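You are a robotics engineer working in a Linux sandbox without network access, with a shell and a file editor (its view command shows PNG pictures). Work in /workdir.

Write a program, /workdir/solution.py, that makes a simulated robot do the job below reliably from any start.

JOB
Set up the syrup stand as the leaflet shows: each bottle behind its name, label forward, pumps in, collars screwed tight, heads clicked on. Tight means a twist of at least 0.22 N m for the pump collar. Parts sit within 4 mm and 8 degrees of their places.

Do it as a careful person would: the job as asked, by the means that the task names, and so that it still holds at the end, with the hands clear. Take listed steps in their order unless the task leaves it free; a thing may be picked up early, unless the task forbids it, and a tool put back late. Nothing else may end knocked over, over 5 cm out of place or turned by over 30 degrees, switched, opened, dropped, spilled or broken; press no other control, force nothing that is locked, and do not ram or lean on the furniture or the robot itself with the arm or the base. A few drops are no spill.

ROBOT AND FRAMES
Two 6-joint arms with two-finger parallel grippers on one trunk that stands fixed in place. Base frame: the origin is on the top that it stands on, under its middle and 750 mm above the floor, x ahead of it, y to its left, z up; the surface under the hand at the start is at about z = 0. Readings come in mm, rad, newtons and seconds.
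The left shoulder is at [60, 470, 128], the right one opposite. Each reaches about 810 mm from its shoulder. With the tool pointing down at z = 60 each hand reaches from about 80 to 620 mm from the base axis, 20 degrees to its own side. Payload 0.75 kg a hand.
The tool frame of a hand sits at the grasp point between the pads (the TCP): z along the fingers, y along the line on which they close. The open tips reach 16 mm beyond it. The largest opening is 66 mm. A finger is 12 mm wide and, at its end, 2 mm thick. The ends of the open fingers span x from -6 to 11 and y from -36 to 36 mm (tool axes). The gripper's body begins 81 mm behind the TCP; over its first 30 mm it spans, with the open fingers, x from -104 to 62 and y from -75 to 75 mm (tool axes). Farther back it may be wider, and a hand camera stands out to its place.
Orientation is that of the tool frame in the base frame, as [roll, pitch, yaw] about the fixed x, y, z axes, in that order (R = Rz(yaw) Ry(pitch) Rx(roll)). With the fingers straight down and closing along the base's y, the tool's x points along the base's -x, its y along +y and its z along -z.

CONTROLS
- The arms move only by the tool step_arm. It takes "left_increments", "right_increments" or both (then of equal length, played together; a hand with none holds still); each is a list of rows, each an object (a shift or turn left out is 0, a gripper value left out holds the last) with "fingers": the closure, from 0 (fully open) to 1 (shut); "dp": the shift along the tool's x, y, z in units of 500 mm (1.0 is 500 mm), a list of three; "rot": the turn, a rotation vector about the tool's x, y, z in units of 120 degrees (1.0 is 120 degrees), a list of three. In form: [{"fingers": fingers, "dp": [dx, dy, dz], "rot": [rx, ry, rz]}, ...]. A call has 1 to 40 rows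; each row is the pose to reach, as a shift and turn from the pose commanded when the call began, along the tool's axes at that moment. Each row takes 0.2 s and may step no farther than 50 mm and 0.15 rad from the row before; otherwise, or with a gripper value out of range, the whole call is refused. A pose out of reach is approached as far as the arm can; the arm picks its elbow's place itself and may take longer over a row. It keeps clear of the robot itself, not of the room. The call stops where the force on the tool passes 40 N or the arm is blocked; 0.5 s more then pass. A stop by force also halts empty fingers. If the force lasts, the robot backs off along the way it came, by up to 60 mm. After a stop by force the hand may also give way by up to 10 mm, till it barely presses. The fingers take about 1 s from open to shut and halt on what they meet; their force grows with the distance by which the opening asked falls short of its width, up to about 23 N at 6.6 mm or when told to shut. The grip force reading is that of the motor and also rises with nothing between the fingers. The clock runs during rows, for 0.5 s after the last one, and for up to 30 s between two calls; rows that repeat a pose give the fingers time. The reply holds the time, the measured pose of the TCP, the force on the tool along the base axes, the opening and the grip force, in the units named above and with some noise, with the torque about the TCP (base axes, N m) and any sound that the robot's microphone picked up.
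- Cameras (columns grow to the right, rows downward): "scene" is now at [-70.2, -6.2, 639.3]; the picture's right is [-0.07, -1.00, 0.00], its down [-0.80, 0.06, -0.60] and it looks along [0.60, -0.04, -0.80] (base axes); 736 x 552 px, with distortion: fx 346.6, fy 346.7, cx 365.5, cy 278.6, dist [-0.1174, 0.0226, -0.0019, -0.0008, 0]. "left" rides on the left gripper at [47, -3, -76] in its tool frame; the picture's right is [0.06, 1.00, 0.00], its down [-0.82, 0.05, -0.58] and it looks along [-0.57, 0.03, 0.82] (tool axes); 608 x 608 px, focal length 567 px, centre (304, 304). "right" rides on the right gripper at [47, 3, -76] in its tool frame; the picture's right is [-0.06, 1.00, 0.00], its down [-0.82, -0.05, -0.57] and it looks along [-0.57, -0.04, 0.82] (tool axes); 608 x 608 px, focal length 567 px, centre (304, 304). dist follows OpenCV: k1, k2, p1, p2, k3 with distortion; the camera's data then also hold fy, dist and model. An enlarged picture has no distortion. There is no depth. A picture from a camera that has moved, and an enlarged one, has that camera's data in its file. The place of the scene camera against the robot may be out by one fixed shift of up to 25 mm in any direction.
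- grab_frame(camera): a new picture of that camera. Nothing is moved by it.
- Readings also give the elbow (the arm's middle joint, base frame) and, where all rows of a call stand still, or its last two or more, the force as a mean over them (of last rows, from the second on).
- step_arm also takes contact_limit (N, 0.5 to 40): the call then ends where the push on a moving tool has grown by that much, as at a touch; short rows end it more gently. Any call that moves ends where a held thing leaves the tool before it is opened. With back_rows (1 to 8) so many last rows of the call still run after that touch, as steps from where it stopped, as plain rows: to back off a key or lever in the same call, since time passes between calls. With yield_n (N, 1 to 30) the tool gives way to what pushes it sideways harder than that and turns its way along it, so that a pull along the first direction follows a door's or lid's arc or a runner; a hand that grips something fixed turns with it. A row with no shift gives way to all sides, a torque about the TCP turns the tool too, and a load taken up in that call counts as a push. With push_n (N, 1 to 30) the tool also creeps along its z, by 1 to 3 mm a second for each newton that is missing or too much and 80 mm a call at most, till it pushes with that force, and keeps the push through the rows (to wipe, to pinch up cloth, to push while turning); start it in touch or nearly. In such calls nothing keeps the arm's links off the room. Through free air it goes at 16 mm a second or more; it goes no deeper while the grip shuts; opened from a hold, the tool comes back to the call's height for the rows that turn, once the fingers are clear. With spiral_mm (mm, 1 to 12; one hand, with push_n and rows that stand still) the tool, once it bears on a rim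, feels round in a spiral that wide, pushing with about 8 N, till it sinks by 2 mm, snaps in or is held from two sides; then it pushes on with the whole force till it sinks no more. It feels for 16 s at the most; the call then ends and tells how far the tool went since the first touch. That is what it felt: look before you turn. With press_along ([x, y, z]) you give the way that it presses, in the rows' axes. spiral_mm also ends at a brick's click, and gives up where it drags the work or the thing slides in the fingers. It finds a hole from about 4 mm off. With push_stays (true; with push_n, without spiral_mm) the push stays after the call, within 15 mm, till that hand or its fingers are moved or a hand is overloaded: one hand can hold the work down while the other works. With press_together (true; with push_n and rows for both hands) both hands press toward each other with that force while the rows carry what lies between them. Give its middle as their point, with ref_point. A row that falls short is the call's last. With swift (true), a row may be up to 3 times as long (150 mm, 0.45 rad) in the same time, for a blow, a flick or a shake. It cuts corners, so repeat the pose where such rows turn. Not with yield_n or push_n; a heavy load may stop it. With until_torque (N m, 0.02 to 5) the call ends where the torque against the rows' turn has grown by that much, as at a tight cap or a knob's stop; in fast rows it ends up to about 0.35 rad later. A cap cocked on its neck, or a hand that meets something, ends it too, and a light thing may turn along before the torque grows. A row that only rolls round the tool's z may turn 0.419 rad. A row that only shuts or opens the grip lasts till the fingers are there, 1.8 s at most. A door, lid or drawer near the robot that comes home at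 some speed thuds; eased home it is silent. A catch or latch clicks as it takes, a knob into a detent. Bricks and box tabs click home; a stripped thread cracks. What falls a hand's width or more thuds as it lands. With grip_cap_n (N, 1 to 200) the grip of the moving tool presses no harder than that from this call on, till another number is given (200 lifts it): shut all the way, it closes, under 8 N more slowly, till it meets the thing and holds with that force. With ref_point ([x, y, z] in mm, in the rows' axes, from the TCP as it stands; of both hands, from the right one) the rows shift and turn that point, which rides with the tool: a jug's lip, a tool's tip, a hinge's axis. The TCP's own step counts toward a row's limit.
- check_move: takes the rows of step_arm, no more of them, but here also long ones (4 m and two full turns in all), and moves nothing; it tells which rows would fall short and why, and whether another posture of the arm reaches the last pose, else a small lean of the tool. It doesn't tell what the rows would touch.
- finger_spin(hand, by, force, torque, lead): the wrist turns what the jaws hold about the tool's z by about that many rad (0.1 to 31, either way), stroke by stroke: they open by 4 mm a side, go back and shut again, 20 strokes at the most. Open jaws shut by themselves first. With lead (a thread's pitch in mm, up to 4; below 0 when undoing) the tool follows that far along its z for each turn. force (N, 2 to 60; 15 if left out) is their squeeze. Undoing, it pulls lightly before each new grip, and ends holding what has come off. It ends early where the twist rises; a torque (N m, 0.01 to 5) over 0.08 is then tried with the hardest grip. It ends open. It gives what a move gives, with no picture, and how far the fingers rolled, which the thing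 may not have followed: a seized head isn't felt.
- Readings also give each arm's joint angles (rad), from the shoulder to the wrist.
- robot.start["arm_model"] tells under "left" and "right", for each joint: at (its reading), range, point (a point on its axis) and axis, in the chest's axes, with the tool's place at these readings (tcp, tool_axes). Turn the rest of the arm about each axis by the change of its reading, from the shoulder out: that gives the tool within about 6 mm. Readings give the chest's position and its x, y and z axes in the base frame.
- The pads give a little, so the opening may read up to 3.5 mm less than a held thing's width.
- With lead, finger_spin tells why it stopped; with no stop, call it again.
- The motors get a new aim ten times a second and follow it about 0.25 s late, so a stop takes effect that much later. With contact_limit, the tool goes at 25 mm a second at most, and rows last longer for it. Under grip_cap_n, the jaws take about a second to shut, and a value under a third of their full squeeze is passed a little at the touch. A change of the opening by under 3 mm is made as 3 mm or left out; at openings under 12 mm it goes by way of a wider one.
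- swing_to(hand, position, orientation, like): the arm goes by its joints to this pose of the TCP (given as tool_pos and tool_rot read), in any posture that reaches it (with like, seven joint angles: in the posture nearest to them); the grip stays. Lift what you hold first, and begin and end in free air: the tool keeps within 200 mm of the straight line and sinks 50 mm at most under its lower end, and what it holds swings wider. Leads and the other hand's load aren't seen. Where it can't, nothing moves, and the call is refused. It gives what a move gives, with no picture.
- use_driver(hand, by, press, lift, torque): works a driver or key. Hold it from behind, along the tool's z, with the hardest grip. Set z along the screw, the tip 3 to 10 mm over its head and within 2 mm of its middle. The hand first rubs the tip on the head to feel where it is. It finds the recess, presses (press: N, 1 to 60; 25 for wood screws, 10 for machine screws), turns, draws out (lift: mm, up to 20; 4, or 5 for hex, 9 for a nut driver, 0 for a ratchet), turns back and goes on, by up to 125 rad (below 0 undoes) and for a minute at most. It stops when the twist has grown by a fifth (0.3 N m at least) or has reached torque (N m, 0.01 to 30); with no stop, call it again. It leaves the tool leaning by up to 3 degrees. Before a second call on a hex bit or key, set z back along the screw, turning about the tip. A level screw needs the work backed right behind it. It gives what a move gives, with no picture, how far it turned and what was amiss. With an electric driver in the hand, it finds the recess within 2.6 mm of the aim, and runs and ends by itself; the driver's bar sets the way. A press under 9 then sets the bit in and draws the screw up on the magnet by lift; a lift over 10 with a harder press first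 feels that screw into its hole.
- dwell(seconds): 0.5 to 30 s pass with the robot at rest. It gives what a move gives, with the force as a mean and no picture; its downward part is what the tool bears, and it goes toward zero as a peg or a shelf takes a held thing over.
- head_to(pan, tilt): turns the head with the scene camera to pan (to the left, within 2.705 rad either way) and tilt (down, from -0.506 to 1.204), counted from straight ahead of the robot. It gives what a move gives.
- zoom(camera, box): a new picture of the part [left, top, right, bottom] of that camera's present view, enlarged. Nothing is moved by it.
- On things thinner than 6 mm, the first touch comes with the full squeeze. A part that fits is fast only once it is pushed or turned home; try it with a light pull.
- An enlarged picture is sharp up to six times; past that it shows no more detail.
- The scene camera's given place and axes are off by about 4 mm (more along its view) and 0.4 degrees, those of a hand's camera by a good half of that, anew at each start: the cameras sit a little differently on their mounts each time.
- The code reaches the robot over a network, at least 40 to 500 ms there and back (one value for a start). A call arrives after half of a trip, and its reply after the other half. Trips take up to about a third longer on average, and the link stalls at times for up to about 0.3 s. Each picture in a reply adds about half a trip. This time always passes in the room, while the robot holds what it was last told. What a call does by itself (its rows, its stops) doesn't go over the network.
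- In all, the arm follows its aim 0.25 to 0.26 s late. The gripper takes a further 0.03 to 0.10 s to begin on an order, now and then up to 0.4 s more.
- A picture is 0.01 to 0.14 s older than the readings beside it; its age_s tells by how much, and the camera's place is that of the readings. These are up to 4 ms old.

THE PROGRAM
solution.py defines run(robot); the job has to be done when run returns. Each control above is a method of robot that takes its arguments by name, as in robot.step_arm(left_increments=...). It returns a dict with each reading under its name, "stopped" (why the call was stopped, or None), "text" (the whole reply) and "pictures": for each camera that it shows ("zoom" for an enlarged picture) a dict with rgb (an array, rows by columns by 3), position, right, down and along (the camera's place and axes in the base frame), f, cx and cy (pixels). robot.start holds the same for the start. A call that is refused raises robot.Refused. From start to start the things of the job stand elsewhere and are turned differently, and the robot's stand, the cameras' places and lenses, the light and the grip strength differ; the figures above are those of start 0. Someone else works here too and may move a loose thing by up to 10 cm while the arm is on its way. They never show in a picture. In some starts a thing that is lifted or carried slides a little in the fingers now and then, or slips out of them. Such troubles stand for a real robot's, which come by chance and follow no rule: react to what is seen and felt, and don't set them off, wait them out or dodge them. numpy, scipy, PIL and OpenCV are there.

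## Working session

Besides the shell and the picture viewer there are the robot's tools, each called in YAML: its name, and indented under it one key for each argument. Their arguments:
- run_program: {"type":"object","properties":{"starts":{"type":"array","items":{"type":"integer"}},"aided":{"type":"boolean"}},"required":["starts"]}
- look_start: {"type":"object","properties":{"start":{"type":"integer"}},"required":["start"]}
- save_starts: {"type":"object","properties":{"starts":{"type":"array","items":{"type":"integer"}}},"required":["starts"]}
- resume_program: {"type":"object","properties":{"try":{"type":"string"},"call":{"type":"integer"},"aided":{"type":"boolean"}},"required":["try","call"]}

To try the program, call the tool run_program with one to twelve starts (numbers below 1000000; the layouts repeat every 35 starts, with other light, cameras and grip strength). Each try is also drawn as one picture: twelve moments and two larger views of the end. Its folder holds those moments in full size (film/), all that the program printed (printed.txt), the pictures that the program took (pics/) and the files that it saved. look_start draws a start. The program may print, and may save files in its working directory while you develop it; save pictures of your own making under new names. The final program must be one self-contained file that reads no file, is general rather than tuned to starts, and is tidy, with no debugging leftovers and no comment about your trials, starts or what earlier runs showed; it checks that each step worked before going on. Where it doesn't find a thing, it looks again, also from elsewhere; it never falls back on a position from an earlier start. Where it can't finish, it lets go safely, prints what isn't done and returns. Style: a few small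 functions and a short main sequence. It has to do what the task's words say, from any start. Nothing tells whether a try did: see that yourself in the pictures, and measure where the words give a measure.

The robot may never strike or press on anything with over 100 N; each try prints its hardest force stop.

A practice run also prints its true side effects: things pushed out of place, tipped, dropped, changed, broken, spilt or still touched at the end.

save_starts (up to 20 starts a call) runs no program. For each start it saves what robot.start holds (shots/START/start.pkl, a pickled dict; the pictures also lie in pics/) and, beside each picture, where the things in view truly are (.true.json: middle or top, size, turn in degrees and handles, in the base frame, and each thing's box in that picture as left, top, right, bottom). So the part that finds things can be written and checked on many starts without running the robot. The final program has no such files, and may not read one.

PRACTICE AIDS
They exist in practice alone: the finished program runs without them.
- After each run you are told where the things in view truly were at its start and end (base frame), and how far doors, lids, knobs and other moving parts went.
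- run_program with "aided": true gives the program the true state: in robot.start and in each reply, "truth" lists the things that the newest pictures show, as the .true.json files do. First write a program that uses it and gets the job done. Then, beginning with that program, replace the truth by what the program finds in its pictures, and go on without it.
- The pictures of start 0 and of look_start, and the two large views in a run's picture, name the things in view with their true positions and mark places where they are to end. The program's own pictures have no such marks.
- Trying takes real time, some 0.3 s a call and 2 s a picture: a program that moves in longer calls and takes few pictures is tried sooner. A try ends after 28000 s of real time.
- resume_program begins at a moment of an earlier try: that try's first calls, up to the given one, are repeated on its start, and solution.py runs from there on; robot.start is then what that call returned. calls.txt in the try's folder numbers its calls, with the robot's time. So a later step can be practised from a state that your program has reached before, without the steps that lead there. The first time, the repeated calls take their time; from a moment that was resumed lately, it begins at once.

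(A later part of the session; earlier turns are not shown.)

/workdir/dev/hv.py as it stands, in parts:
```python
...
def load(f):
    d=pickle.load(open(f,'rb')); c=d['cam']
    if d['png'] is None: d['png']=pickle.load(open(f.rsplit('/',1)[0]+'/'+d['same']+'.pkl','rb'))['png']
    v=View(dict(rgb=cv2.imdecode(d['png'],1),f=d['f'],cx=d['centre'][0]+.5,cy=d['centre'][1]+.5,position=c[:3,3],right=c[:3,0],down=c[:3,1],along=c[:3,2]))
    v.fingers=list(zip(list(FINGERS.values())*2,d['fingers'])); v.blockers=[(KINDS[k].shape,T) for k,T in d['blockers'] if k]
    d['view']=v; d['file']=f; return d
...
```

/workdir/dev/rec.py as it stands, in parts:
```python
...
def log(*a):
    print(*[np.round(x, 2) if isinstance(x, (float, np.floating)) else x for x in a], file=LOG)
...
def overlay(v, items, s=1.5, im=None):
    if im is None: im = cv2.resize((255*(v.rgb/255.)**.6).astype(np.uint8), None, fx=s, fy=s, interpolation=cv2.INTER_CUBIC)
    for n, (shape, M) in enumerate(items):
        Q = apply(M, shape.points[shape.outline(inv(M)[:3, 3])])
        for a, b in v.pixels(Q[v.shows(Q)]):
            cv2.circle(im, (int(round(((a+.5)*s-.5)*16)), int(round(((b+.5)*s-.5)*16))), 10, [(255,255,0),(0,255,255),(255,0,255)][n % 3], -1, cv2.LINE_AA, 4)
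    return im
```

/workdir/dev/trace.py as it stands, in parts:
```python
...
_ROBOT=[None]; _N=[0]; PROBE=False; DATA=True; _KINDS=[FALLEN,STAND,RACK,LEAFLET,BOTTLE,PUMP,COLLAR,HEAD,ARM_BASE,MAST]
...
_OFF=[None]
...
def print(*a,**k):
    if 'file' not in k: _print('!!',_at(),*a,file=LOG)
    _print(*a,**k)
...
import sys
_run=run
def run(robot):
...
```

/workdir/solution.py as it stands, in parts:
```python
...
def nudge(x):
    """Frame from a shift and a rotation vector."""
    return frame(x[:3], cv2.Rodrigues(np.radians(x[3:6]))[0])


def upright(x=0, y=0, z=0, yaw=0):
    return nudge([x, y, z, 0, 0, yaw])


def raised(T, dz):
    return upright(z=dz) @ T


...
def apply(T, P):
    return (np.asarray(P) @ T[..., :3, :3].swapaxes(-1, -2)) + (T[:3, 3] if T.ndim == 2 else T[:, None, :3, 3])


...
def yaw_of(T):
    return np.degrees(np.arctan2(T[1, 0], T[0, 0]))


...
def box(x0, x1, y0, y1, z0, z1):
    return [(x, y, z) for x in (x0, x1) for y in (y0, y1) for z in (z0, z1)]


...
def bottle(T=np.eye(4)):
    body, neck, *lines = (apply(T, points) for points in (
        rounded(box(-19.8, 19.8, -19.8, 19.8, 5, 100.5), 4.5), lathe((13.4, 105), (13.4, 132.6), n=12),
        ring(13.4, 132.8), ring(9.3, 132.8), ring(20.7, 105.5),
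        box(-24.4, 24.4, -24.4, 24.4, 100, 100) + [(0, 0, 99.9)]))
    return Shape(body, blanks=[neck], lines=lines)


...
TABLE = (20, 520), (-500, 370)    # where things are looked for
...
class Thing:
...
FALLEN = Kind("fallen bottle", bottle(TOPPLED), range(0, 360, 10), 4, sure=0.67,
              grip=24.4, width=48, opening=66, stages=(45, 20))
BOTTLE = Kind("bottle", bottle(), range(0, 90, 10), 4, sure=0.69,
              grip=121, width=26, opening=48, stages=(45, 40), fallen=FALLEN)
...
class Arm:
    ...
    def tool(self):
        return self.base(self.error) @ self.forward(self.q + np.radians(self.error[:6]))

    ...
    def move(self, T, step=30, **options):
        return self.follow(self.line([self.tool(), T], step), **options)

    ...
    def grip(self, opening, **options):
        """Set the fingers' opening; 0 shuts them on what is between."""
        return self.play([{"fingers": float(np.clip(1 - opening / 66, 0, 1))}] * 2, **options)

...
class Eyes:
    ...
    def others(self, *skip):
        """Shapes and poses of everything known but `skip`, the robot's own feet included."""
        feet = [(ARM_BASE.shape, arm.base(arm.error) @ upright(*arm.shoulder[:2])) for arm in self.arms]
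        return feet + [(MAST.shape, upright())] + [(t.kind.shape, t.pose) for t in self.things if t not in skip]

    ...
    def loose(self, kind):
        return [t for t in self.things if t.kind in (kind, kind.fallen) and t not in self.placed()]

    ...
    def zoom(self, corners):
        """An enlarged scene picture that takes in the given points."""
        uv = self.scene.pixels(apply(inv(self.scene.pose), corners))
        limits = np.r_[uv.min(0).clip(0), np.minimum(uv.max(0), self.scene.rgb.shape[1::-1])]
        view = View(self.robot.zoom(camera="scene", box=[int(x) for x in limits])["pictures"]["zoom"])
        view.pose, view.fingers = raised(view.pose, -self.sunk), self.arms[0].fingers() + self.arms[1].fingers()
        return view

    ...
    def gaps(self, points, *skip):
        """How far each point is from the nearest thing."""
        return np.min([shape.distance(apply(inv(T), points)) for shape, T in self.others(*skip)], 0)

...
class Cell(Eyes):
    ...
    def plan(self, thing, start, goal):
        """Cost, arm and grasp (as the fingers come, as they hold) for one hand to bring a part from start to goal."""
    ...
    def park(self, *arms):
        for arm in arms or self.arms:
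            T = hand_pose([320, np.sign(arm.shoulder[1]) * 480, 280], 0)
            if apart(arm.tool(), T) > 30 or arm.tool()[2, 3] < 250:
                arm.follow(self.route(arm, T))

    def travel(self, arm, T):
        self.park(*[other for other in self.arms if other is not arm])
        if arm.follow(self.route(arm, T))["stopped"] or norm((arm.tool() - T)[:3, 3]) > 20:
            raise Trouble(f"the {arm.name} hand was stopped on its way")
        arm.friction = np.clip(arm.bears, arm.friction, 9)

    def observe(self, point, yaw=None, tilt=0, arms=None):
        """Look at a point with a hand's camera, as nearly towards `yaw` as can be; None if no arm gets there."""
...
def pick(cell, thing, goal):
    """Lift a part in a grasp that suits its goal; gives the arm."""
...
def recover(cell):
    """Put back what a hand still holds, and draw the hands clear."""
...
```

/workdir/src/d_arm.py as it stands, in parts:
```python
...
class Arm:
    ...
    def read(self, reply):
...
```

```bash
cd /workdir; grep -v 'cal sup' runs/037_start201/log.txt | head -75 | cut -c1-220
```

```text
    #117 t263 track S o001_stand (273.0 -80.2 -0.0 yaw 0 lean 0.0) moved [ 0.  0. -0.] [-0.  0.  0.] sup 0.93 
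    #118 t263 track S o002_rack (395.1 -310.5 -0.8 yaw 0 lean 0.0) moved [-0.2  0.2  0. ] [-0.   0.   0.3] sup 0.82 
#120 t263 FOUND bottle []
#120 t263 FOUND fallen bottle [('(299.9 174.3 -0.2 yaw -62 lean 0.0)', 0.71, 359)]
== #120 t263 bottle in 0
   plate 0 3.75
   plate 85 36.67
   #121 t263 PICK fallen bottle (299.9 174.3 -0.2 yaw -62 lean 0.0) cost 42
   #123 t297 travel left (308.6 157.8 75.3 yaw -62 tilt 20)
    #124 t297 sight H o005_fallen bottle (299.3 175.0 1.5 yaw -62 lean 0.0) moved [-0.6  0.7  1.7] [ 0.  0. -0.] sup 0.73 ERR [ 10.5 -22.3   0.9] yaw -179 TILT 90
     #128 t302 creep 3  off [ 0.9 -0.2 -1. ] z/F 16.8/4 9.7/4 -1.0/4 lat 6.7 3.9 0.9
    #129 t302 sight H o006_fallen bottle (299.0 175.2 2.1 yaw -62 lean 0.0) moved [-0.3  0.2  0.6] [ 0. -0.  0.] sup 0.61 ERR [ 10.2 -22.    1.5] yaw -179 TILT 90
     #130 t303 settle 1 [-0.5 -0.4 -0.7]
    #134 t307 gauge S o007_fallen bottle (297.8 174.3 42.1 yaw -61 lean 1.7) moved [ 1.2 -1.9 -0.6] [0.2 0.9 1.1] sup 0.53 ERR [ 10.2 -23.7   0.6] yaw -178 TILT 89
    #134 t307 gauge S o008_fallen bottle (297.5 174.5 42.5 yaw -61 lean 2.3) moved [ 0.8 -1.7 -0.2] [0.4 1.4 1.5] sup 0.57 ERR [  9.9 -23.8   1. ] yaw -178 TILT 89
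    #134 t307 gauge H o009_fallen bottle (297.8 175.6 41.7 yaw -62 lean 1.7) moved [-0.   1.4 -0.4] [-0.2 -0.1 -0.8] sup 0.56 ERR [ 10.3 -22.3   0.2] yaw -179 TILT 89
    #134 t307 gauge H o010_fallen bottle (297.6 176.0 42.1 yaw -62 lean 1.7) moved [-0.3  1.7  0. ] [-0.2 -0.  -0.6] sup 0.49 ERR [ 10.1 -22.    0.6] yaw -179 TILT 89
   #134 t307 PICKED fallen bottle left open 49.8 grip pt [-1.3  0.8  9.2]
   #135 t315 travel left (313.8 128.3 116.9 yaw -122 tilt 71)
    #137 t315 gauge S o011_fallen bottle (298.1 101.8 113.6 yaw 126 lean 90.3) moved [ 0.3  0.8 -0.2] [-0.6 -1.2 -0.7] sup 0.63 ERR [-0.5  0.9 27.4] yaw 67 TILT 180
    #137 t315 gauge S o012_fallen bottle (299.2 102.1 111.4 yaw 134 lean 90.2) moved [ 1.4  1.1 -2.4] [-0.6 -1.1 -0.8] sup 0.64 ERR [ 0.6  1.3 25.3] yaw 75 TILT 180
    #137 t315 gauge H o013_fallen bottle (297.7 101.8 113.8 yaw 130 lean 90.4) moved [-0.3  0.1  0.3] [-0.1 -0.1 -0.3] sup 0.64 ERR [-0.8  0.9 27.7] yaw 71 TILT 180
    #137 t315 gauge H o014_fallen bottle (298.0 102.3 113.2 yaw 125 lean 90.2) moved [-0.1  0.6 -0.4] [-0.   0.1  0.2] sup 0.55 ERR [-0.6  1.5 27.1] yaw 66 TILT 180
    #141 t320 gauge S o015_fallen bottle (300.5 96.3 96.5 yaw 116 lean 90.2) moved [ 0.3  0.  -1.1] [ 0.1  0.4 -0. ] sup 0.67 ERR [-0.5  0.7 26.5] yaw 55 TILT 179
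    #141 t320 gauge S o016_fallen bottle (301.0 96.4 95.8 yaw 103 lean 90.2) moved [ 0.9  0.2 -1.9] [0.1 0.3 0. ] sup 0.67 ERR [-0.   0.8 25.7] yaw 42 TILT 179
    #141 t320 gauge H o017_fallen bottle (300.2 95.7 97.8 yaw 80 lean 90.2) moved [-0.3 -0.6  1.2] [0.1 0.  0.2] sup 0.65 ERR [-0.9  0.1 27.7] yaw 19 TILT 179
    #141 t320 gauge H o018_fallen bottle (300.4 96.6 97.2 yaw 55 lean 90.1) moved [-0.1  0.4  0.7] [0.1 0.  0.3] sup 0.74 ERR [-0.7  1.1 27.2] yaw -6 TILT 179
     #144 t324 settle 3 [ 0.6 -2.2  7.5]
     #146 t326 creep 2  off [-0.3 -3.5 32.2] z/F 31.9/29 32.2/8 lat 4.5 3.5
    #148 t326 gauge S o019_fallen bottle (297.8 95.2 95.7 yaw -161 lean 88.7) moved [ 0.2 -0.7 -0.8] [ 0.2 -0.1 -0.4] sup 0.71 ERR [-0.5  0.4 26.2] yaw 140 TILT 179
    #148 t326 gauge S o020_fallen bottle (298.2 95.3 95.2 yaw -161 lean 88.7) moved [ 0.5 -0.6 -1.3] [ 0.2 -0.1 -0.4] sup 0.71 ERR [-0.2  0.5 25.7] yaw 140 TILT 179
    #148 t326 gauge H o021_fallen bottle (297.9 95.8 96.6 yaw -146 lean 88.6) moved [0.1 0.6 0.9] [0.2 0.  0.5] sup 0.72 ERR [-0.6  1.  27.2] yaw 155 TILT 179
    #148 t326 gauge H o022_fallen bottle (297.9 95.8 96.6 yaw -145 lean 88.6) moved [0.1 0.6 0.9] [0.2 0.  0.5] sup 0.71 ERR [-0.6  1.  27.2] yaw 156 TILT 179
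   #150 t331 travel left (313.4 127.2 117.6 yaw -120 tilt 70)
    #152 t331 gauge S o023_fallen bottle (298.2 102.1 107.5 yaw -27 lean 90.1) moved [ 0.2 -0.2 -0.4] [-0.3 -1.  -0.3] sup 0.69 ERR [ 0.5  0.4 26.5] yaw -87 TILT 178
    #152 t331 gauge S o024_fallen bottle (298.8 102.3 106.7 yaw -25 lean 90.1) moved [ 0.8 -0.  -1.2] [-0.3 -1.  -0.2] sup 0.69 ERR [ 1.   0.6 25.7] yaw -85 TILT 178
    #152 t331 gauge H o025_fallen bottle (297.9 102.4 108.1 yaw -30 lean 90.0) moved [-0.3  0.3  0.6] [0.1 0.1 0.3] sup 0.61 ERR [ 0.1  0.8 27.1] yaw -90 TILT 178
    #152 t331 gauge H o026_fallen bottle (297.9 102.4 108.2 yaw -31 lean 90.0) moved [-0.3  0.3  0.7] [0.1 0.1 0.3] sup 0.64 ERR [ 0.1  0.7 27.2] yaw -91 TILT 178
    #156 t335 gauge S o027_fallen bottle (300.6 97.0 96.2 yaw 113 lean 90.6) moved [ 0.3 -0.3 -1.1] [ 0.   0.  -0.3] sup 0.62 ERR [-0.3  1.3 25.9] yaw 53 TILT 179
    #156 t335 gauge S o028_fallen bottle (300.8 97.0 95.6 yaw 124 lean 90.4) moved [ 0.5 -0.3 -1.7] [ 0.   0.2 -0.4] sup 0.68 ERR [-0.1  1.3 25.4] yaw 64 TILT 179
    #156 t335 gauge H o029_fallen bottle (300.4 97.2 97.4 yaw 117 lean 90.4) moved [-0.4  0.2  1.8] [0.2 0.1 0.3] sup 0.73 ERR [-0.6  1.6 27.3] yaw 57 TILT 179
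    #156 t335 gauge H o030_fallen bottle (300.4 97.2 97.4 yaw 117 lean 90.4) moved [-0.4  0.2  1.9] [0.2 0.1 0.3] sup 0.73 ERR [-0.6  1.6 27.3] yaw 57 TILT 179
     #159 t340 settle 3 [ 0.8 -2.8  7.6]
     #161 t342 creep 2  off [-0.6 -4.3 32.1] z/F 31.7/26 32.1/7 lat 3.7 4.3
    #163 t342 gauge S o031_fallen bottle (297.4 94.6 95.6 yaw -162 lean 88.4) moved [-0.1 -0.4 -1.4] [-0.2  0.8 -0.3] sup 0.68 ERR [-0.8 -0.3 26.3] yaw 139 TILT 179
    #163 t342 gauge S o032_fallen bottle (298.0 94.7 94.7 yaw -160 lean 88.4) moved [ 0.5 -0.3 -2.2] [-0.2  0.8 -0.2] sup 0.69 ERR [-0.3 -0.2 25.4] yaw 141 TILT 179
    #163 t342 gauge H o033_fallen bottle (297.5 94.9 96.7 yaw -151 lean 88.4) moved [0.1 0.4 1.1] [0.2 0.  0.5] sup 0.68 ERR [-0.8  0.1 27.4] yaw 150 TILT 179
    #163 t342 gauge H o034_fallen bottle (297.6 94.9 96.7 yaw -151 lean 88.4) moved [0.1 0.4 1.1] [0.2 0.  0.5] sup 0.69 ERR [-0.8  0.1 27.4] yaw 150 TILT 179
   #165 t346 travel left (313.4 127.2 117.4 yaw -120 tilt 70)
    #167 t346 gauge S o035_fallen bottle (297.9 102.6 108.5 yaw -37 lean 89.9) moved [ 0.2 -0.3 -0.8] [-0.2 -0.7 -0.3] sup 0.70 ERR [ 0.1 -0.  25.5] yaw -97 TILT 178
    #167 t346 gauge S o036_fallen bottle (298.4 102.8 107.7 yaw -33 lean 89.9) moved [ 0.8 -0.1 -1.5] [-0.2 -0.8 -0.3] sup 0.70 ERR [ 0.6  0.1 24.8] yaw -93 TILT 178
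    #167 t346 gauge H o037_fallen bottle (297.6 103.0 109.5 yaw -38 lean 89.8) moved [-0.3  0.4  1.1] [0.1 0.  0.2] sup 0.69 ERR [-0.3  0.4 26.6] yaw -98 TILT 178
    #167 t346 gauge H o038_fallen bottle (297.6 103.1 109.5 yaw -39 lean 89.8) moved [-0.3  0.4  1.1] [0.1 0.1 0.2] sup 0.71 ERR [-0.3  0.4 26.6] yaw -99 TILT 178
    #171 t350 gauge S o039_fallen bottle (300.0 97.2 96.8 yaw 57 lean 90.7) moved [ 0.3 -0.3 -0.7] [-0.1 -0.1 -0.2] sup 0.65 ERR [ 0.   0.6 26.5] yaw -4 TILT 179
    #171 t350 gauge S o040_fallen bottle (300.3 97.1 95.9 yaw 71 lean 90.3) moved [ 0.5 -0.4 -1.6] [ 0.   0.3 -0.3] sup 0.64 ERR [ 0.2  0.5 25.8] yaw 10 TILT 179
    #171 t350 gauge H o041_fallen bottle (299.7 97.6 97.5 yaw 42 lean 90.6) moved [-0.3  0.3  0.7] [0.1 0.1 0.2] sup 0.71 ERR [-0.3  1.  27.2] yaw -19 TILT 179
    #171 t350 gauge H o042_fallen bottle (298.8 95.9 98.7 yaw 46 lean 90.7) moved [-1.2 -1.4  2. ] [0.  0.  0.1] sup 0.59 ERR [-1.2 -0.7 28.4] yaw -15 TILT 179
     #174 t355 settle 3 [-0.4 -1.8  7.5]
     #176 t357 creep 2  off [-2.4 -5.  32.1] z/F 31.7/30 32.1/8 lat 3.9 5.5
    #178 t357 gauge S o043_fallen bottle (295.6 93.7 95.3 yaw -142 lean 87.3) moved [ 0.1 -0.8 -1.5] [-0.1  1.5  0.1] sup 0.67 ERR [-1.5 -0.2 26.5] yaw 159 TILT 178
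    #178 t357 gauge S o044_fallen bottle (295.8 93.7 95.1 yaw -142 lean 87.3) moved [ 0.3 -0.8 -1.7] [0.  1.5 0.1] sup 0.67 ERR [-1.4 -0.2 26.2] yaw 159 TILT 178
    #178 t357 gauge H o045_fallen bottle (295.6 94.3 96.3 yaw -133 lean 87.2) moved [-0.1  0.6  1. ] [0.2 0.1 0.4] sup 0.75 ERR [-1.7  0.5 27.5] yaw 168 TILT 178
    #178 t357 gauge H o046_fallen bottle (295.6 94.3 96.3 yaw -133 lean 87.2) moved [-0.1  0.6  1. ] [0.2 0.1 0.4] sup 0.75 ERR [-1.7  0.5 27.5] yaw 168 TILT 178
!! #179 t360 Trying again: a fallen bottle does not go home.
   #180 t368 travel left (299.5 173.1 79.4 yaw -62 tilt 19)
    #182 t368 gauge S o047_fallen bottle (301.2 174.2 45.3 yaw -61 lean 0.3) moved [ 1.5 -3.9 -0.7] [ 0.3 -0.9  0.3] sup 0.59 ERR [ 11.3 -25.    1.7] yaw -180 TILT 90
    #182 t368 gauge S o048_fallen bottle (301.1 176.6 44.3 yaw -58 lean 4.1) moved [ 1.4 -1.4 -1.8] [1.5 3.3 3.3] sup 0.57 ERR [ 11.4 -24.5   0.9] yaw -177 TILT 90
    #182 t368 gauge H o049_fallen bottle (300.6 177.2 44.9 yaw -61 lean 0.2) moved [-0.6  3.1 -0.4] [0.1 0.1 0.1] sup 0.58 ERR [ 10.6 -22.    1.3] yaw -180 TILT 90
    #182 t368 gauge H o050_fallen bottle (300.6 177.3 44.9 yaw -61 lean 0.2) moved [-0.6  3.1 -0.4] [0.1 0.1 0.1] sup 0.58 ERR [ 10.6 -22.    1.3] yaw -180 TILT 90
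    #186 t371 gauge S o051_fallen bottle (302.4 173.6 22.7 yaw -62 lean 0.4) moved [ 1.3 -1.8 -1.2] [0.4 0.4 0.2] sup 0.57 ERR [ 11.3 -24.8   0.1] yaw -179 TILT 91
    #186 t371 gauge S o052_fallen bottle (302.4 174.8 22.1 yaw -61 lean 1.7) moved [ 1.4 -0.6 -1.8] [0.9 1.9 1.1] sup 0.54 ERR [ 11.4 -24.3  -0.4] yaw -178 TILT 91
    #186 t371 gauge H o053_fallen bottle (300.8 175.8 24.5 yaw -62 lean 0.4) moved [-1.6  2.3  1.8] [-0.  -0.  -0.2] sup 0.62 ERR [  9.7 -22.5   1.9] yaw -179 TILT 91
    #186 t371 gauge H o054_fallen bottle (300.7 175.9 24.6 yaw -62 lean 0.4) moved [-1.6  2.3  1.9] [-0.  -0.  -0.2] sup 0.59 ERR [  9.7 -22.5   2. ] yaw -179 TILT 91
     #187 t373 settle 1 [ 0.5 -0.2 -0.6]
     #197 t383 creep 10  off [ 0.8 -0.6  3.8] z/F 18.1/-1 15.8/-1 13.7/-1 10.4/-0 7.2/-1 5.0/-1 4.5/6 3.7/12 3.8/-4 lat 0.6 0.7 0.7 1.0 1.0
```

View /workdir/runs/037_start201/film.png

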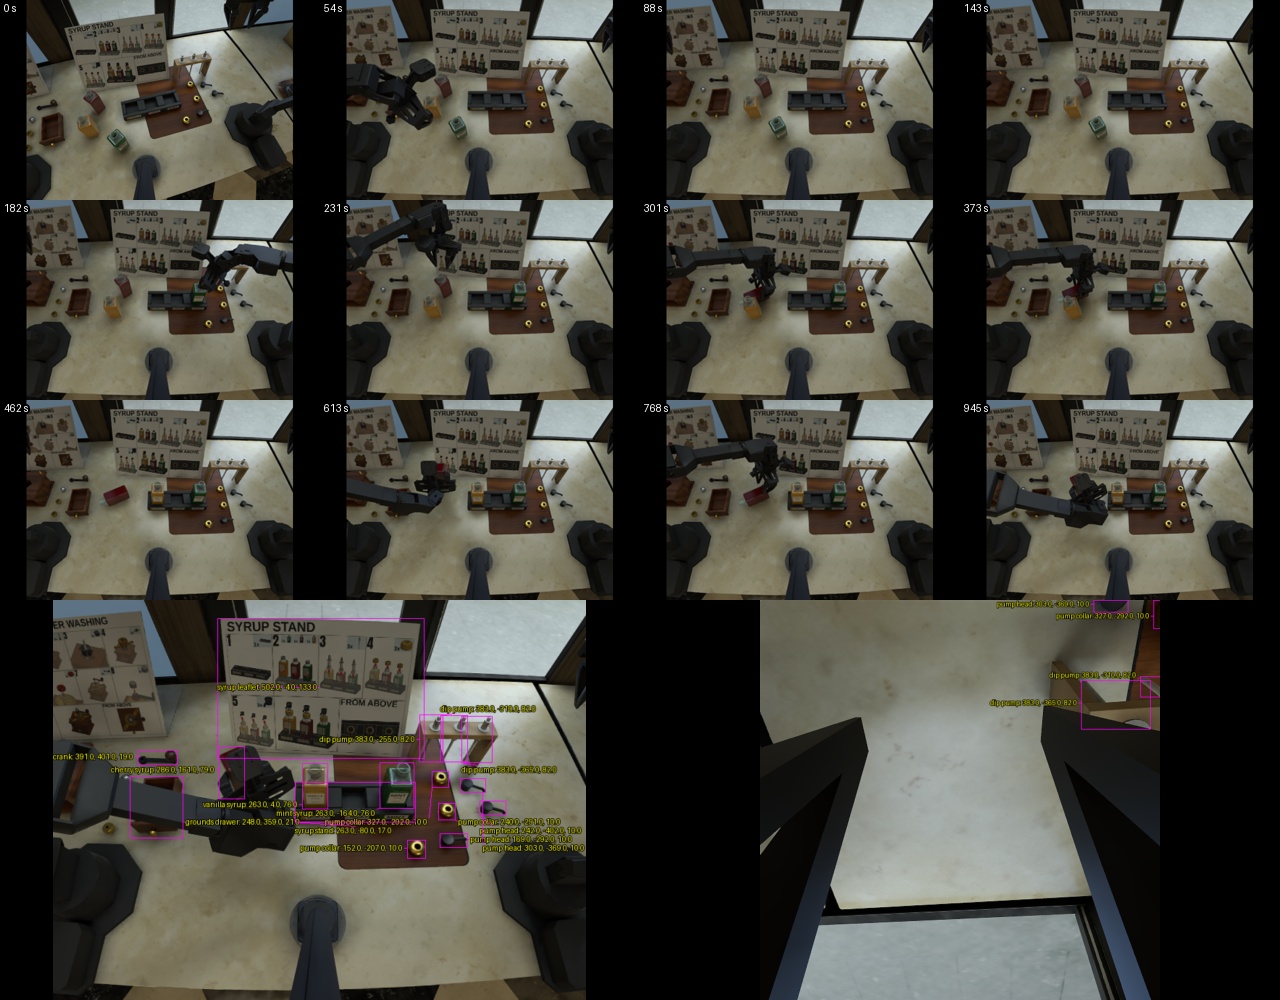

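```bash
cd /workdir; cat > tmp/x_topple.py <<'E'

def _dump(c,view,tag):
    _N[0]+=1
    pickle.dump(dict(png=cv2.imencode('.png',view.rgb)[1],f=view.f,centre=view.centre,cam=view.pose,fingers=[T for _,T in view.fingers],blockers=[(next((k.name for k in _KINDS if k.shape is s),None),T) for s,T in c.others()],truth=_ROBOT[0].truth,off=_OFF[0],tag=tag),open('f%03d.pkl'%_N[0],'wb'))
def topple(c,b,rng):
    """dev: lay a bottle down somewhere"""
    for _ in range(200):
        p=np.array([rng.uniform(130,420),rng.uniform(-150,260),0]); yaw=rng.uniform(0,360); site=upright(*p,yaw)
        if c.gaps(apply(site,[(x,0,15) for x in range(0,150,20)]),b).min()<42: continue
        if c.plan(b,b.pose,site)[0]<90: break
    arm=pick(c,b,site)
    T=site@upright(22,0,14)@nudge([0,0,0,0,30,0])@upright(-22,0,0)
    c.travel(arm,raised(site,45)@inv(arm.held)); arm.move(raised(T,15)@inv(arm.held),15); arm.move(T@inv(arm.held),15)
    arm.load=None; arm.grip(66); c.robot.dwell(seconds=1.5); c.things.remove(b)
    arm.move(raised(arm.tool(),110),15); c.park(); return site
def _data(c,rng):
    for b in c.loose(BOTTLE):
        try: site=topple(c,b,rng)
        except Trouble as e: log('topple failed',e); recover(c); continue
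        for side in ((-70, TABLE[1][1]), (TABLE[1][0], -40)): _dump(c,c.zoom(box(*TABLE[0], *side, 0, 140)),'half')
        tr=min((t for t in c.robot.truth if t['name'].endswith(' syrup') and 'centre' in t),key=lambda t:norm(t['centre']-apply(site,[90,0,25]))); log('TRUE',tr)
        p=tr['centre']+_OFF[0]; _dump(c,c.zoom(p+box(-90,90,-90,90,-25,45)),'close')
        for yaw in (None,yaw_of(site),yaw_of(site)+180):
            if view:=c.observe(p,yaw): _dump(c,view,'hand')
        c.park()
        c.things.append(Thing(FALLEN,upright(*p[:2],0,yaw_of(site))))
def work(c): _data(c,np.random.default_rng(int(abs(c.sunk)*1e4)))
E
sed -i 's/^_run=run$/_run=run/' dev/trace.py; cat src/*.py dev/rec.py dev/trace.py tmp/x_topple.py > solution.py; python3 -m py_compile solution.py; python3 - <<'E'
import pickle
d=pickle.load(open('/workdir/runs/037_start201/o005_fallen bottle.pkl','rb')); print(d['true'])
E
```

```text
{'name': 'cherry syrup', 'centre': [277.0, 201.0, 25.0], 'size': [50.0, 50.0, 132.0], 'yaw': -153.0, 'tilt': 90, 'foot_top_z': [0.0, 50.0], 'err': array([ 10.49300262, -22.25522075,   0.88750683]), 'dyaw': np.float64(-179.2971192874163), 'off': array([ 9.98343261, -0.1818034 ,  0.        ])}
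```

run_program:
  starts: [211,213,215,217,219,221]
  aided: true

```text
start 211: the program ran to its end; ended at 365 s after 134 calls; force stops 0; side effects: none; picture: runs/038_start211/film.png
truly, at the start (base frame, mm): vanilla syrup middle [282.0, 110.0, 66.0], turned 2.0 degrees; dip pump middle [383.0, -255.0, 82.0], turned -90.0 degrees; cherry syrup middle [377.0, 47.0, 66.0], turned -68.0 degrees; dip pump middle [383.0, -310.0, 82.0], turned -90.0 degrees; mint syrup middle [158.0, 91.0, 66.0], turned -122.0 degrees; dip pump middle [383.0, -365.0, 82.0], turned -90.0 degrees; pump collar middle [105.0, -229.0, 10.0], turned -65.0 degrees; pump head middle [152.0, -358.0, 10.0], turned 29.0 degrees; pump collar middle [166.0, -209.0, 10.0], turned -105.0 degrees; pump head middle [214.0, -353.0, 10.0], turned -7.0 degrees; pump collar middle [290.0, -267.0, 10.0], turned 77.0 degrees; pump head middle [300.0, -363.0, 10.0], turned -13.0 degrees; crank middle [391.0, 401.0, 19.0], turned -93.0 degrees; domed thumb nut middle [333.0, 470.0, 10.0], turned -90.0 degrees; mill case middle [313.0, 610.0, 53.0], turned -90.0 degrees; mill leaflet middle [567.0, 610.0, 133.0], turned -90.0 degrees
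truly, at the end (base frame, mm): vanilla syrup middle [148.0, 219.0, 25.0], turned -85.0 degrees; dip pump middle [383.0, -255.0, 82.0], turned -90.0 degrees; cherry syrup middle [344.0, 296.0, 25.0], turned 14.0 degrees; dip pump middle [383.0, -310.0, 82.0], turned -90.0 degrees; mint syrup middle [142.0, 7.0, 25.0], turned 110.0 degrees; dip pump middle [383.0, -365.0, 82.0], turned -90.0 degrees; pump collar middle [105.0, -229.0, 10.0], turned -65.0 degrees; pump head middle [152.0, -358.0, 10.0], turned 29.0 degrees; pump collar middle [166.0, -209.0, 10.0], turned -105.0 degrees; pump head middle [214.0, -353.0, 10.0], turned -7.0 degrees; pump collar middle [290.0, -267.0, 10.0], turned 77.0 degrees; pump head middle [300.0, -363.0, 10.0], turned -13.0 degrees; mill case middle [313.0, 610.0, 53.0], turned -90.0 degrees; domed thumb nut middle [333.0, 470.0, 10.0], turned -90.0 degrees; thumb nut middle [263.0, 470.0, 9.0], turned -90.0 degrees; crank middle [391.0, 401.0, 19.0], turned -93.0 degrees

start 213: the program ran to its end; ended at 313 s after 115 calls; force stops 0; side effects: none; picture: runs/038_start213/film.png
truly, at the start (base frame, mm): vanilla syrup middle [218.0, 273.0, 66.0], turned 101.0 degrees; dip pump middle [383.0, -205.0, 82.0], turned -90.0 degrees; cherry syrup middle [374.0, 74.0, 66.0], turned -101.0 degrees; dip pump middle [383.0, -260.0, 82.0], turned -90.0 degrees; mint syrup middle [291.0, 154.0, 66.0], turned -67.0 degrees; dip pump middle [383.0, -315.0, 82.0], turned -90.0 degrees; pump collar middle [104.0, -187.0, 10.0], turned -100.0 degrees; pump head middle [149.0, -309.0, 10.0], turned 17.0 degrees; pump collar middle [208.0, -220.0, 10.0], turned -61.0 degrees; pump head middle [234.0, -296.0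, 10.0], turned 20.0 degrees; pump collar middle [325.0, -208.0, 10.0], turned 145.0 degrees; pump head middle [307.0, -362.0, 10.0], turned 66.0 degrees; crank middle [391.0, 451.0, 19.0], turned -93.0 degrees; domed thumb nut middle [333.0, 520.0, 10.0], turned -90.0 degrees; thumb nut middle [263.0, 520.0, 9.0], turned -90.0 degrees; grounds drawer middle [248.0, 409.0, 21.0], turned -86.0 degrees
truly, at the end (base frame, mm): vanilla syrup middle [94.0, 255.0, 25.0], turned -139.0 degrees; dip pump middle [383.0, -205.0, 82.0], turned -90.0 degrees; cherry syrup middle [373.0, 76.0, 66.0], turned -101.0 degrees; dip pump middle [383.0, -260.0, 82.0], turned -90.0 degrees; mint syrup middle [342.0, 195.0, 25.0], turned -54.0 degrees; dip pump middle [383.0, -315.0, 82.0], turned -90.0 degrees; pump collar middle [104.0, -187.0, 10.0], turned -100.0 degrees; pump head middle [149.0, -309.0, 10.0], turned 17.0 degrees; pump collar middle [208.0, -220.0, 10.0], turned -61.0 degrees; pump head middle [234.0, -296.0, 10.0], turned 20.0 degrees; pump collar middle [325.0, -208.0, 10.0], turned 145.0 degrees; pump head middle [307.0, -362.0, 10.0], turned 66.0 degrees; domed thumb nut middle [333.0, 520.0, 10.0], turned -90.0 degrees; crank middle [391.0, 451.0, 19.0], turned -93.0 degrees; thumb nut middle [263.0, 520.0, 9.0], turned -90.0 degrees; grounds drawer middle [248.0, 409.0, 21.0], turned -86.0 degrees

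start 215: the program ran to its end; ended at 334 s after 120 calls; force stops 0; side effects: none; picture: runs/038_start215/film.png
truly, at the start (base frame, mm): vanilla syrup middle [326.0, 188.0, 66.0], turned 124.0 degrees; dip pump middle [383.0, -255.0, 82.0], turned -90.0 degrees; cherry syrup middle [391.0, 51.0, 66.0], turned -119.0 degrees; dip pump middle [383.0, -310.0, 82.0], turned -90.0 degrees; mint syrup middle [242.0, 157.0, 66.0], turned -64.0 degrees; dip pump middle [383.0, -365.0, 82.0], turned -90.0 degrees; pump collar middle [158.0, -138.0, 10.0], turned -87.0 degrees; pump head middle [154.0, -373.0, 10.0], turned 0.0 degrees; pump collar middle [253.0, -298.0, 10.0], turned 1.0 degrees; pump head middle [210.0, -370.0, 10.0], turned -3.0 degrees; pump collar middle [418.0, -170.0, 10.0], turned -62.0 degrees; pump head middle [268.0, -404.0, 10.0], turned 23.0 degrees; crank middle [391.0, 401.0, 19.0], turned -93.0 degrees; domed thumb nut middle [333.0, 470.0, 10.0], turned -90.0 degrees; mill case middle [313.0, 610.0, 53.0], turned -90.0 degrees; mill leaflet middle [567.0, 610.0, 133.0], turned -90.0 degrees
truly, at the end (base frame, mm): vanilla syrup middle [353.0, -12.0, 25.0], turned 179.0 degrees; dip pump middle [383.0, -255.0, 82.0], turned -90.0 degrees; cherry syrup middle [91.0, 180.0, 25.0], turned 134.0 degrees; dip pump middle [383.0, -310.0, 82.0], turned -90.0 degrees; mint syrup middle [283.0, 316.0, 25.0], turned -41.0 degrees; dip pump middle [383.0, -365.0, 82.0], turned -90.0 degrees; pump collar middle [158.0, -138.0, 10.0], turned -87.0 degrees; pump head middle [154.0, -373.0, 10.0], turned 0.0 degrees; pump collar middle [253.0, -298.0, 10.0], turned 1.0 degrees; pump head middle [210.0, -370.0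, 10.0], turned -3.0 degrees; pump collar middle [418.0, -170.0, 10.0], turned -62.0 degrees; pump head middle [268.0, -404.0, 10.0], turned 23.0 degrees; syrup stand middle [263.0, -80.0, 17.0], turned -90.0 degrees; syrup leaflet middle [567.0, -109.0, 133.0], turned -90.0 degrees; cup lid middle [140.0, -791.0, 35.0], turned -48.0 degrees; cup lid middle [140.0, -791.0, 29.0], turned -115.0 degrees

start 217: the program ran to its end; ended at 332 s after 118 calls; force stops 0; side effects: none; picture: runs/038_start217/film.png
truly, at the start (base frame, mm): vanilla syrup middle [302.0, 189.0, 66.0], turned -91.0 degrees; dip pump middle [383.0, -255.0, 82.0], turned -90.0 degrees; cherry syrup middle [392.0, 2.0, 66.0], turned 82.0 degrees; dip pump middle [383.0, -310.0, 82.0], turned -90.0 degrees; mint syrup middle [99.0, 87.0, 66.0], turned -60.0 degrees; dip pump middle [383.0, -365.0, 82.0], turned -90.0 degrees; pump collar middle [171.0, -219.0, 10.0], turned -110.0 degrees; pump head middle [65.0, -283.0, 10.0], turned -25.0 degrees; pump collar middle [355.0, -181.0, 10.0], turned -85.0 degrees; pump head middle [189.0, -378.0, 10.0], turned -36.0 degrees; pump collar middle [200.0, -282.0, 10.0], turned -142.0 degrees; pump head middle [307.0, -285.0, 10.0], turned -20.0 degrees; crank middle [391.0, 401.0, 19.0], turned -93.0 degrees; domed thumb nut middle [333.0, 470.0, 10.0], turned -90.0 degrees; mill case middle [313.0, 610.0, 53.0], turned -90.0 degrees; mill leaflet middle [567.0, 610.0, 133.0], turned -90.0 degrees
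truly, at the end (base frame, mm): vanilla syrup middle [103.0, 273.0, 25.0], turned 39.0 degrees; dip pump middle [383.0, -255.0, 82.0], turned -90.0 degrees; cherry syrup middle [407.0, -48.0, 66.0], turned 92.0 degrees; dip pump middle [383.0, -310.0, 82.0], turned -90.0 degrees; mint syrup middle [187.0, 152.0, 33.0], turned -67.0 degrees; dip pump middle [383.0, -365.0, 82.0], turned -90.0 degrees; pump collar middle [171.0, -219.0, 10.0], turned -110.0 degrees; pump head middle [65.0, -283.0, 10.0], turned -25.0 degrees; pump collar middle [355.0, -181.0, 10.0], turned -85.0 degrees; pump head middle [189.0, -378.0, 10.0], turned -36.0 degrees; pump collar middle [200.0, -282.0, 10.0], turned -142.0 degrees; pump head middle [307.0, -285.0, 10.0], turned -20.0 degrees; mill case middle [313.0, 610.0, 53.0], turned -90.0 degrees; domed thumb nut middle [333.0, 470.0, 10.0], turned -90.0 degrees; thumb nut middle [263.0, 470.0, 9.0], turned -90.0 degrees; crank middle [391.0, 401.0, 19.0], turned -93.0 degrees

start 219: the program ran to its end; ended at 333 s after 155 calls; force stops 0; side effects: none; picture: runs/038_start219/film.png
truly, at the start (base frame, mm): vanilla syrup middle [325.0, 235.0, 66.0], turned -103.0 degrees; dip pump middle [383.0, -255.0, 82.0], turned -90.0 degrees; cherry syrup middle [372.0, 76.0, 66.0], turned -107.0 degrees; dip pump middle [383.0, -310.0, 82.0], turned -90.0 degrees; mint syrup middle [121.0, 102.0, 66.0], turned -112.0 degrees; dip pump middle [383.0, -365.0, 82.0], turned -90.0 degrees; pump collar middle [124.0, -251.0, 10.0], turned -48.0 degrees; pump head middle [106.0, -330.0, 10.0], turned -4.0 degrees; pump collar middle [149.0, -169.0, 10.0], turned -91.0 degrees; pump head middle [253.0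, -392.0, 10.0], turned -57.0 degrees; pump collar middle [228.0, -248.0, 10.0], turned -92.0 degrees; pump head middle [317.0, -311.0, 10.0], turned -14.0 degrees; crank middle [391.0, 401.0, 19.0], turned -93.0 degrees; domed thumb nut middle [333.0, 470.0, 10.0], turned -90.0 degrees; mill case middle [313.0, 610.0, 53.0], turned -90.0 degrees; mill leaflet middle [567.0, 610.0, 133.0], turned -90.0 degrees
truly, at the end (base frame, mm): vanilla syrup middle [328.0, 236.0, 66.0], turned -103.0 degrees; dip pump middle [383.0, -255.0, 82.0], turned -90.0 degrees; cherry syrup middle [372.0, 75.0, 66.0], turned -107.0 degrees; dip pump middle [383.0, -310.0, 82.0], turned -90.0 degrees; mint syrup middle [159.0, 269.0, 25.0], turned 140.0 degrees; dip pump middle [383.0, -365.0, 82.0], turned -90.0 degrees; pump collar middle [124.0, -251.0, 10.0], turned -48.0 degrees; pump head middle [106.0, -330.0, 10.0], turned -4.0 degrees; pump collar middle [149.0, -169.0, 10.0], turned -91.0 degrees; pump head middle [253.0, -392.0, 10.0], turned -57.0 degrees; pump collar middle [228.0, -248.0, 10.0], turned -92.0 degrees; pump head middle [317.0, -311.0, 10.0], turned -14.0 degrees; domed thumb nut middle [333.0, 470.0, 10.0], turned -90.0 degrees; thumb nut middle [263.0, 470.0, 9.0], turned -90.0 degrees; mill case middle [313.0, 610.0, 53.0], turned -90.0 degrees; crank middle [391.0, 401.0, 19.0], turned -93.0 degrees

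start 221: the program ran to its end; ended at 396 s after 132 calls; force stops 0; side effects: none; picture: runs/038_start221/film.png
truly, at the start (base frame, mm): vanilla syrup middle [285.0, 223.0, 66.0], turned -76.0 degrees; dip pump middle [383.0, -255.0, 82.0], turned -90.0 degrees; cherry syrup middle [395.0, 82.0, 66.0], turned -111.0 degrees; dip pump middle [383.0, -310.0, 82.0], turned -90.0 degrees; mint syrup middle [278.0, 116.0, 66.0], turned -117.0 degrees; dip pump middle [383.0, -365.0, 82.0], turned -90.0 degrees; pump collar middle [152.0, -203.0, 10.0], turned -121.0 degrees; pump head middle [68.0, -339.0, 10.0], turned 20.0 degrees; pump collar middle [358.0, -153.0, 10.0], turned -63.0 degrees; pump head middle [193.0, -304.0, 10.0], turned 5.0 degrees; pump collar middle [293.0, -276.0, 10.0], turned -94.0 degrees; pump head middle [321.0, -404.0, 10.0], turned -6.0 degrees; crank middle [391.0, 401.0, 19.0], turned -93.0 degrees; domed thumb nut middle [333.0, 470.0, 10.0], turned -90.0 degrees; mill case middle [313.0, 610.0, 53.0], turned -90.0 degrees; mill leaflet middle [567.0, 610.0, 133.0], turned -90.0 degrees
truly, at the end (base frame, mm): vanilla syrup middle [412.0, 187.0, 25.0], turned -61.0 degrees; dip pump middle [383.0, -255.0, 82.0], turned -90.0 degrees; cherry syrup middle [329.0, 302.0, 37.0], turned -34.0 degrees; dip pump middle [383.0, -310.0, 82.0], turned -90.0 degrees; mint syrup middle [193.0, 107.0, 25.0], turned 31.0 degrees; dip pump middle [383.0, -365.0, 82.0], turned -90.0 degrees; pump collar middle [152.0, -203.0, 10.0], turned -121.0 degrees; pump head middle [68.0, -339.0, 10.0], turned 20.0 degrees; pump collar middle [358.0, -153.0, 10.0], turned -63.0 degrees; pump head middle [193.0,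 -304.0, 10.0], turned 5.0 degrees; pump collar middle [293.0, -276.0, 10.0], turned -94.0 degrees; pump head middle [321.0, -404.0, 10.0], turned -6.0 degrees; mill case middle [313.0, 610.0, 53.0], turned -90.0 degrees; domed thumb nut middle [333.0, 470.0, 10.0], turned -90.0 degrees; thumb nut middle [263.0, 470.0, 9.0], turned -90.0 degrees; crank middle [391.0, 401.0, 19.0], turned -93.0 degrees
```

```bash
cd /workdir; cat > tmp/fall.py <<'E'
exec(open('dev/hv.py').read())
def lying(d):
    out=[]
    for t in d['truth']:
        if t['name'].endswith(' syrup') and 'centre' in t and abs(t['centre'][2]-25)<2:
            out.append((t['name'],upright(*(np.array(t['centre'])+d['off'])[:2],0,t['yaw']-90)@upright(4)))
    return out
FILES=sorted(glob.glob('runs/038*/f[0-9]*.pkl'))
E
cat > tmp/fall1.py <<'E'
exec(open('tmp/fall.py').read())
ims=[]
for f in FILES:
    d=load(f)
    if d['tag']!='close': continue
    v=d['view']; v.blockers=[]; v.fingers=[]
    im=overlay(v,[(FALLEN.shape,inv(v.pose)@T) for _,T in lying(d)],1); ims.append(cv2.resize(im,(320,300)))
while len(ims)%5: ims.append(ims[0]*0)
cv2.imwrite('tmp/a.png',np.vstack([np.hstack(ims[i:i+5]) for i in range(0,len(ims),5)])[...,::-1])
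E
python3 tmp/fall1.py
```

```text
(no output)
```

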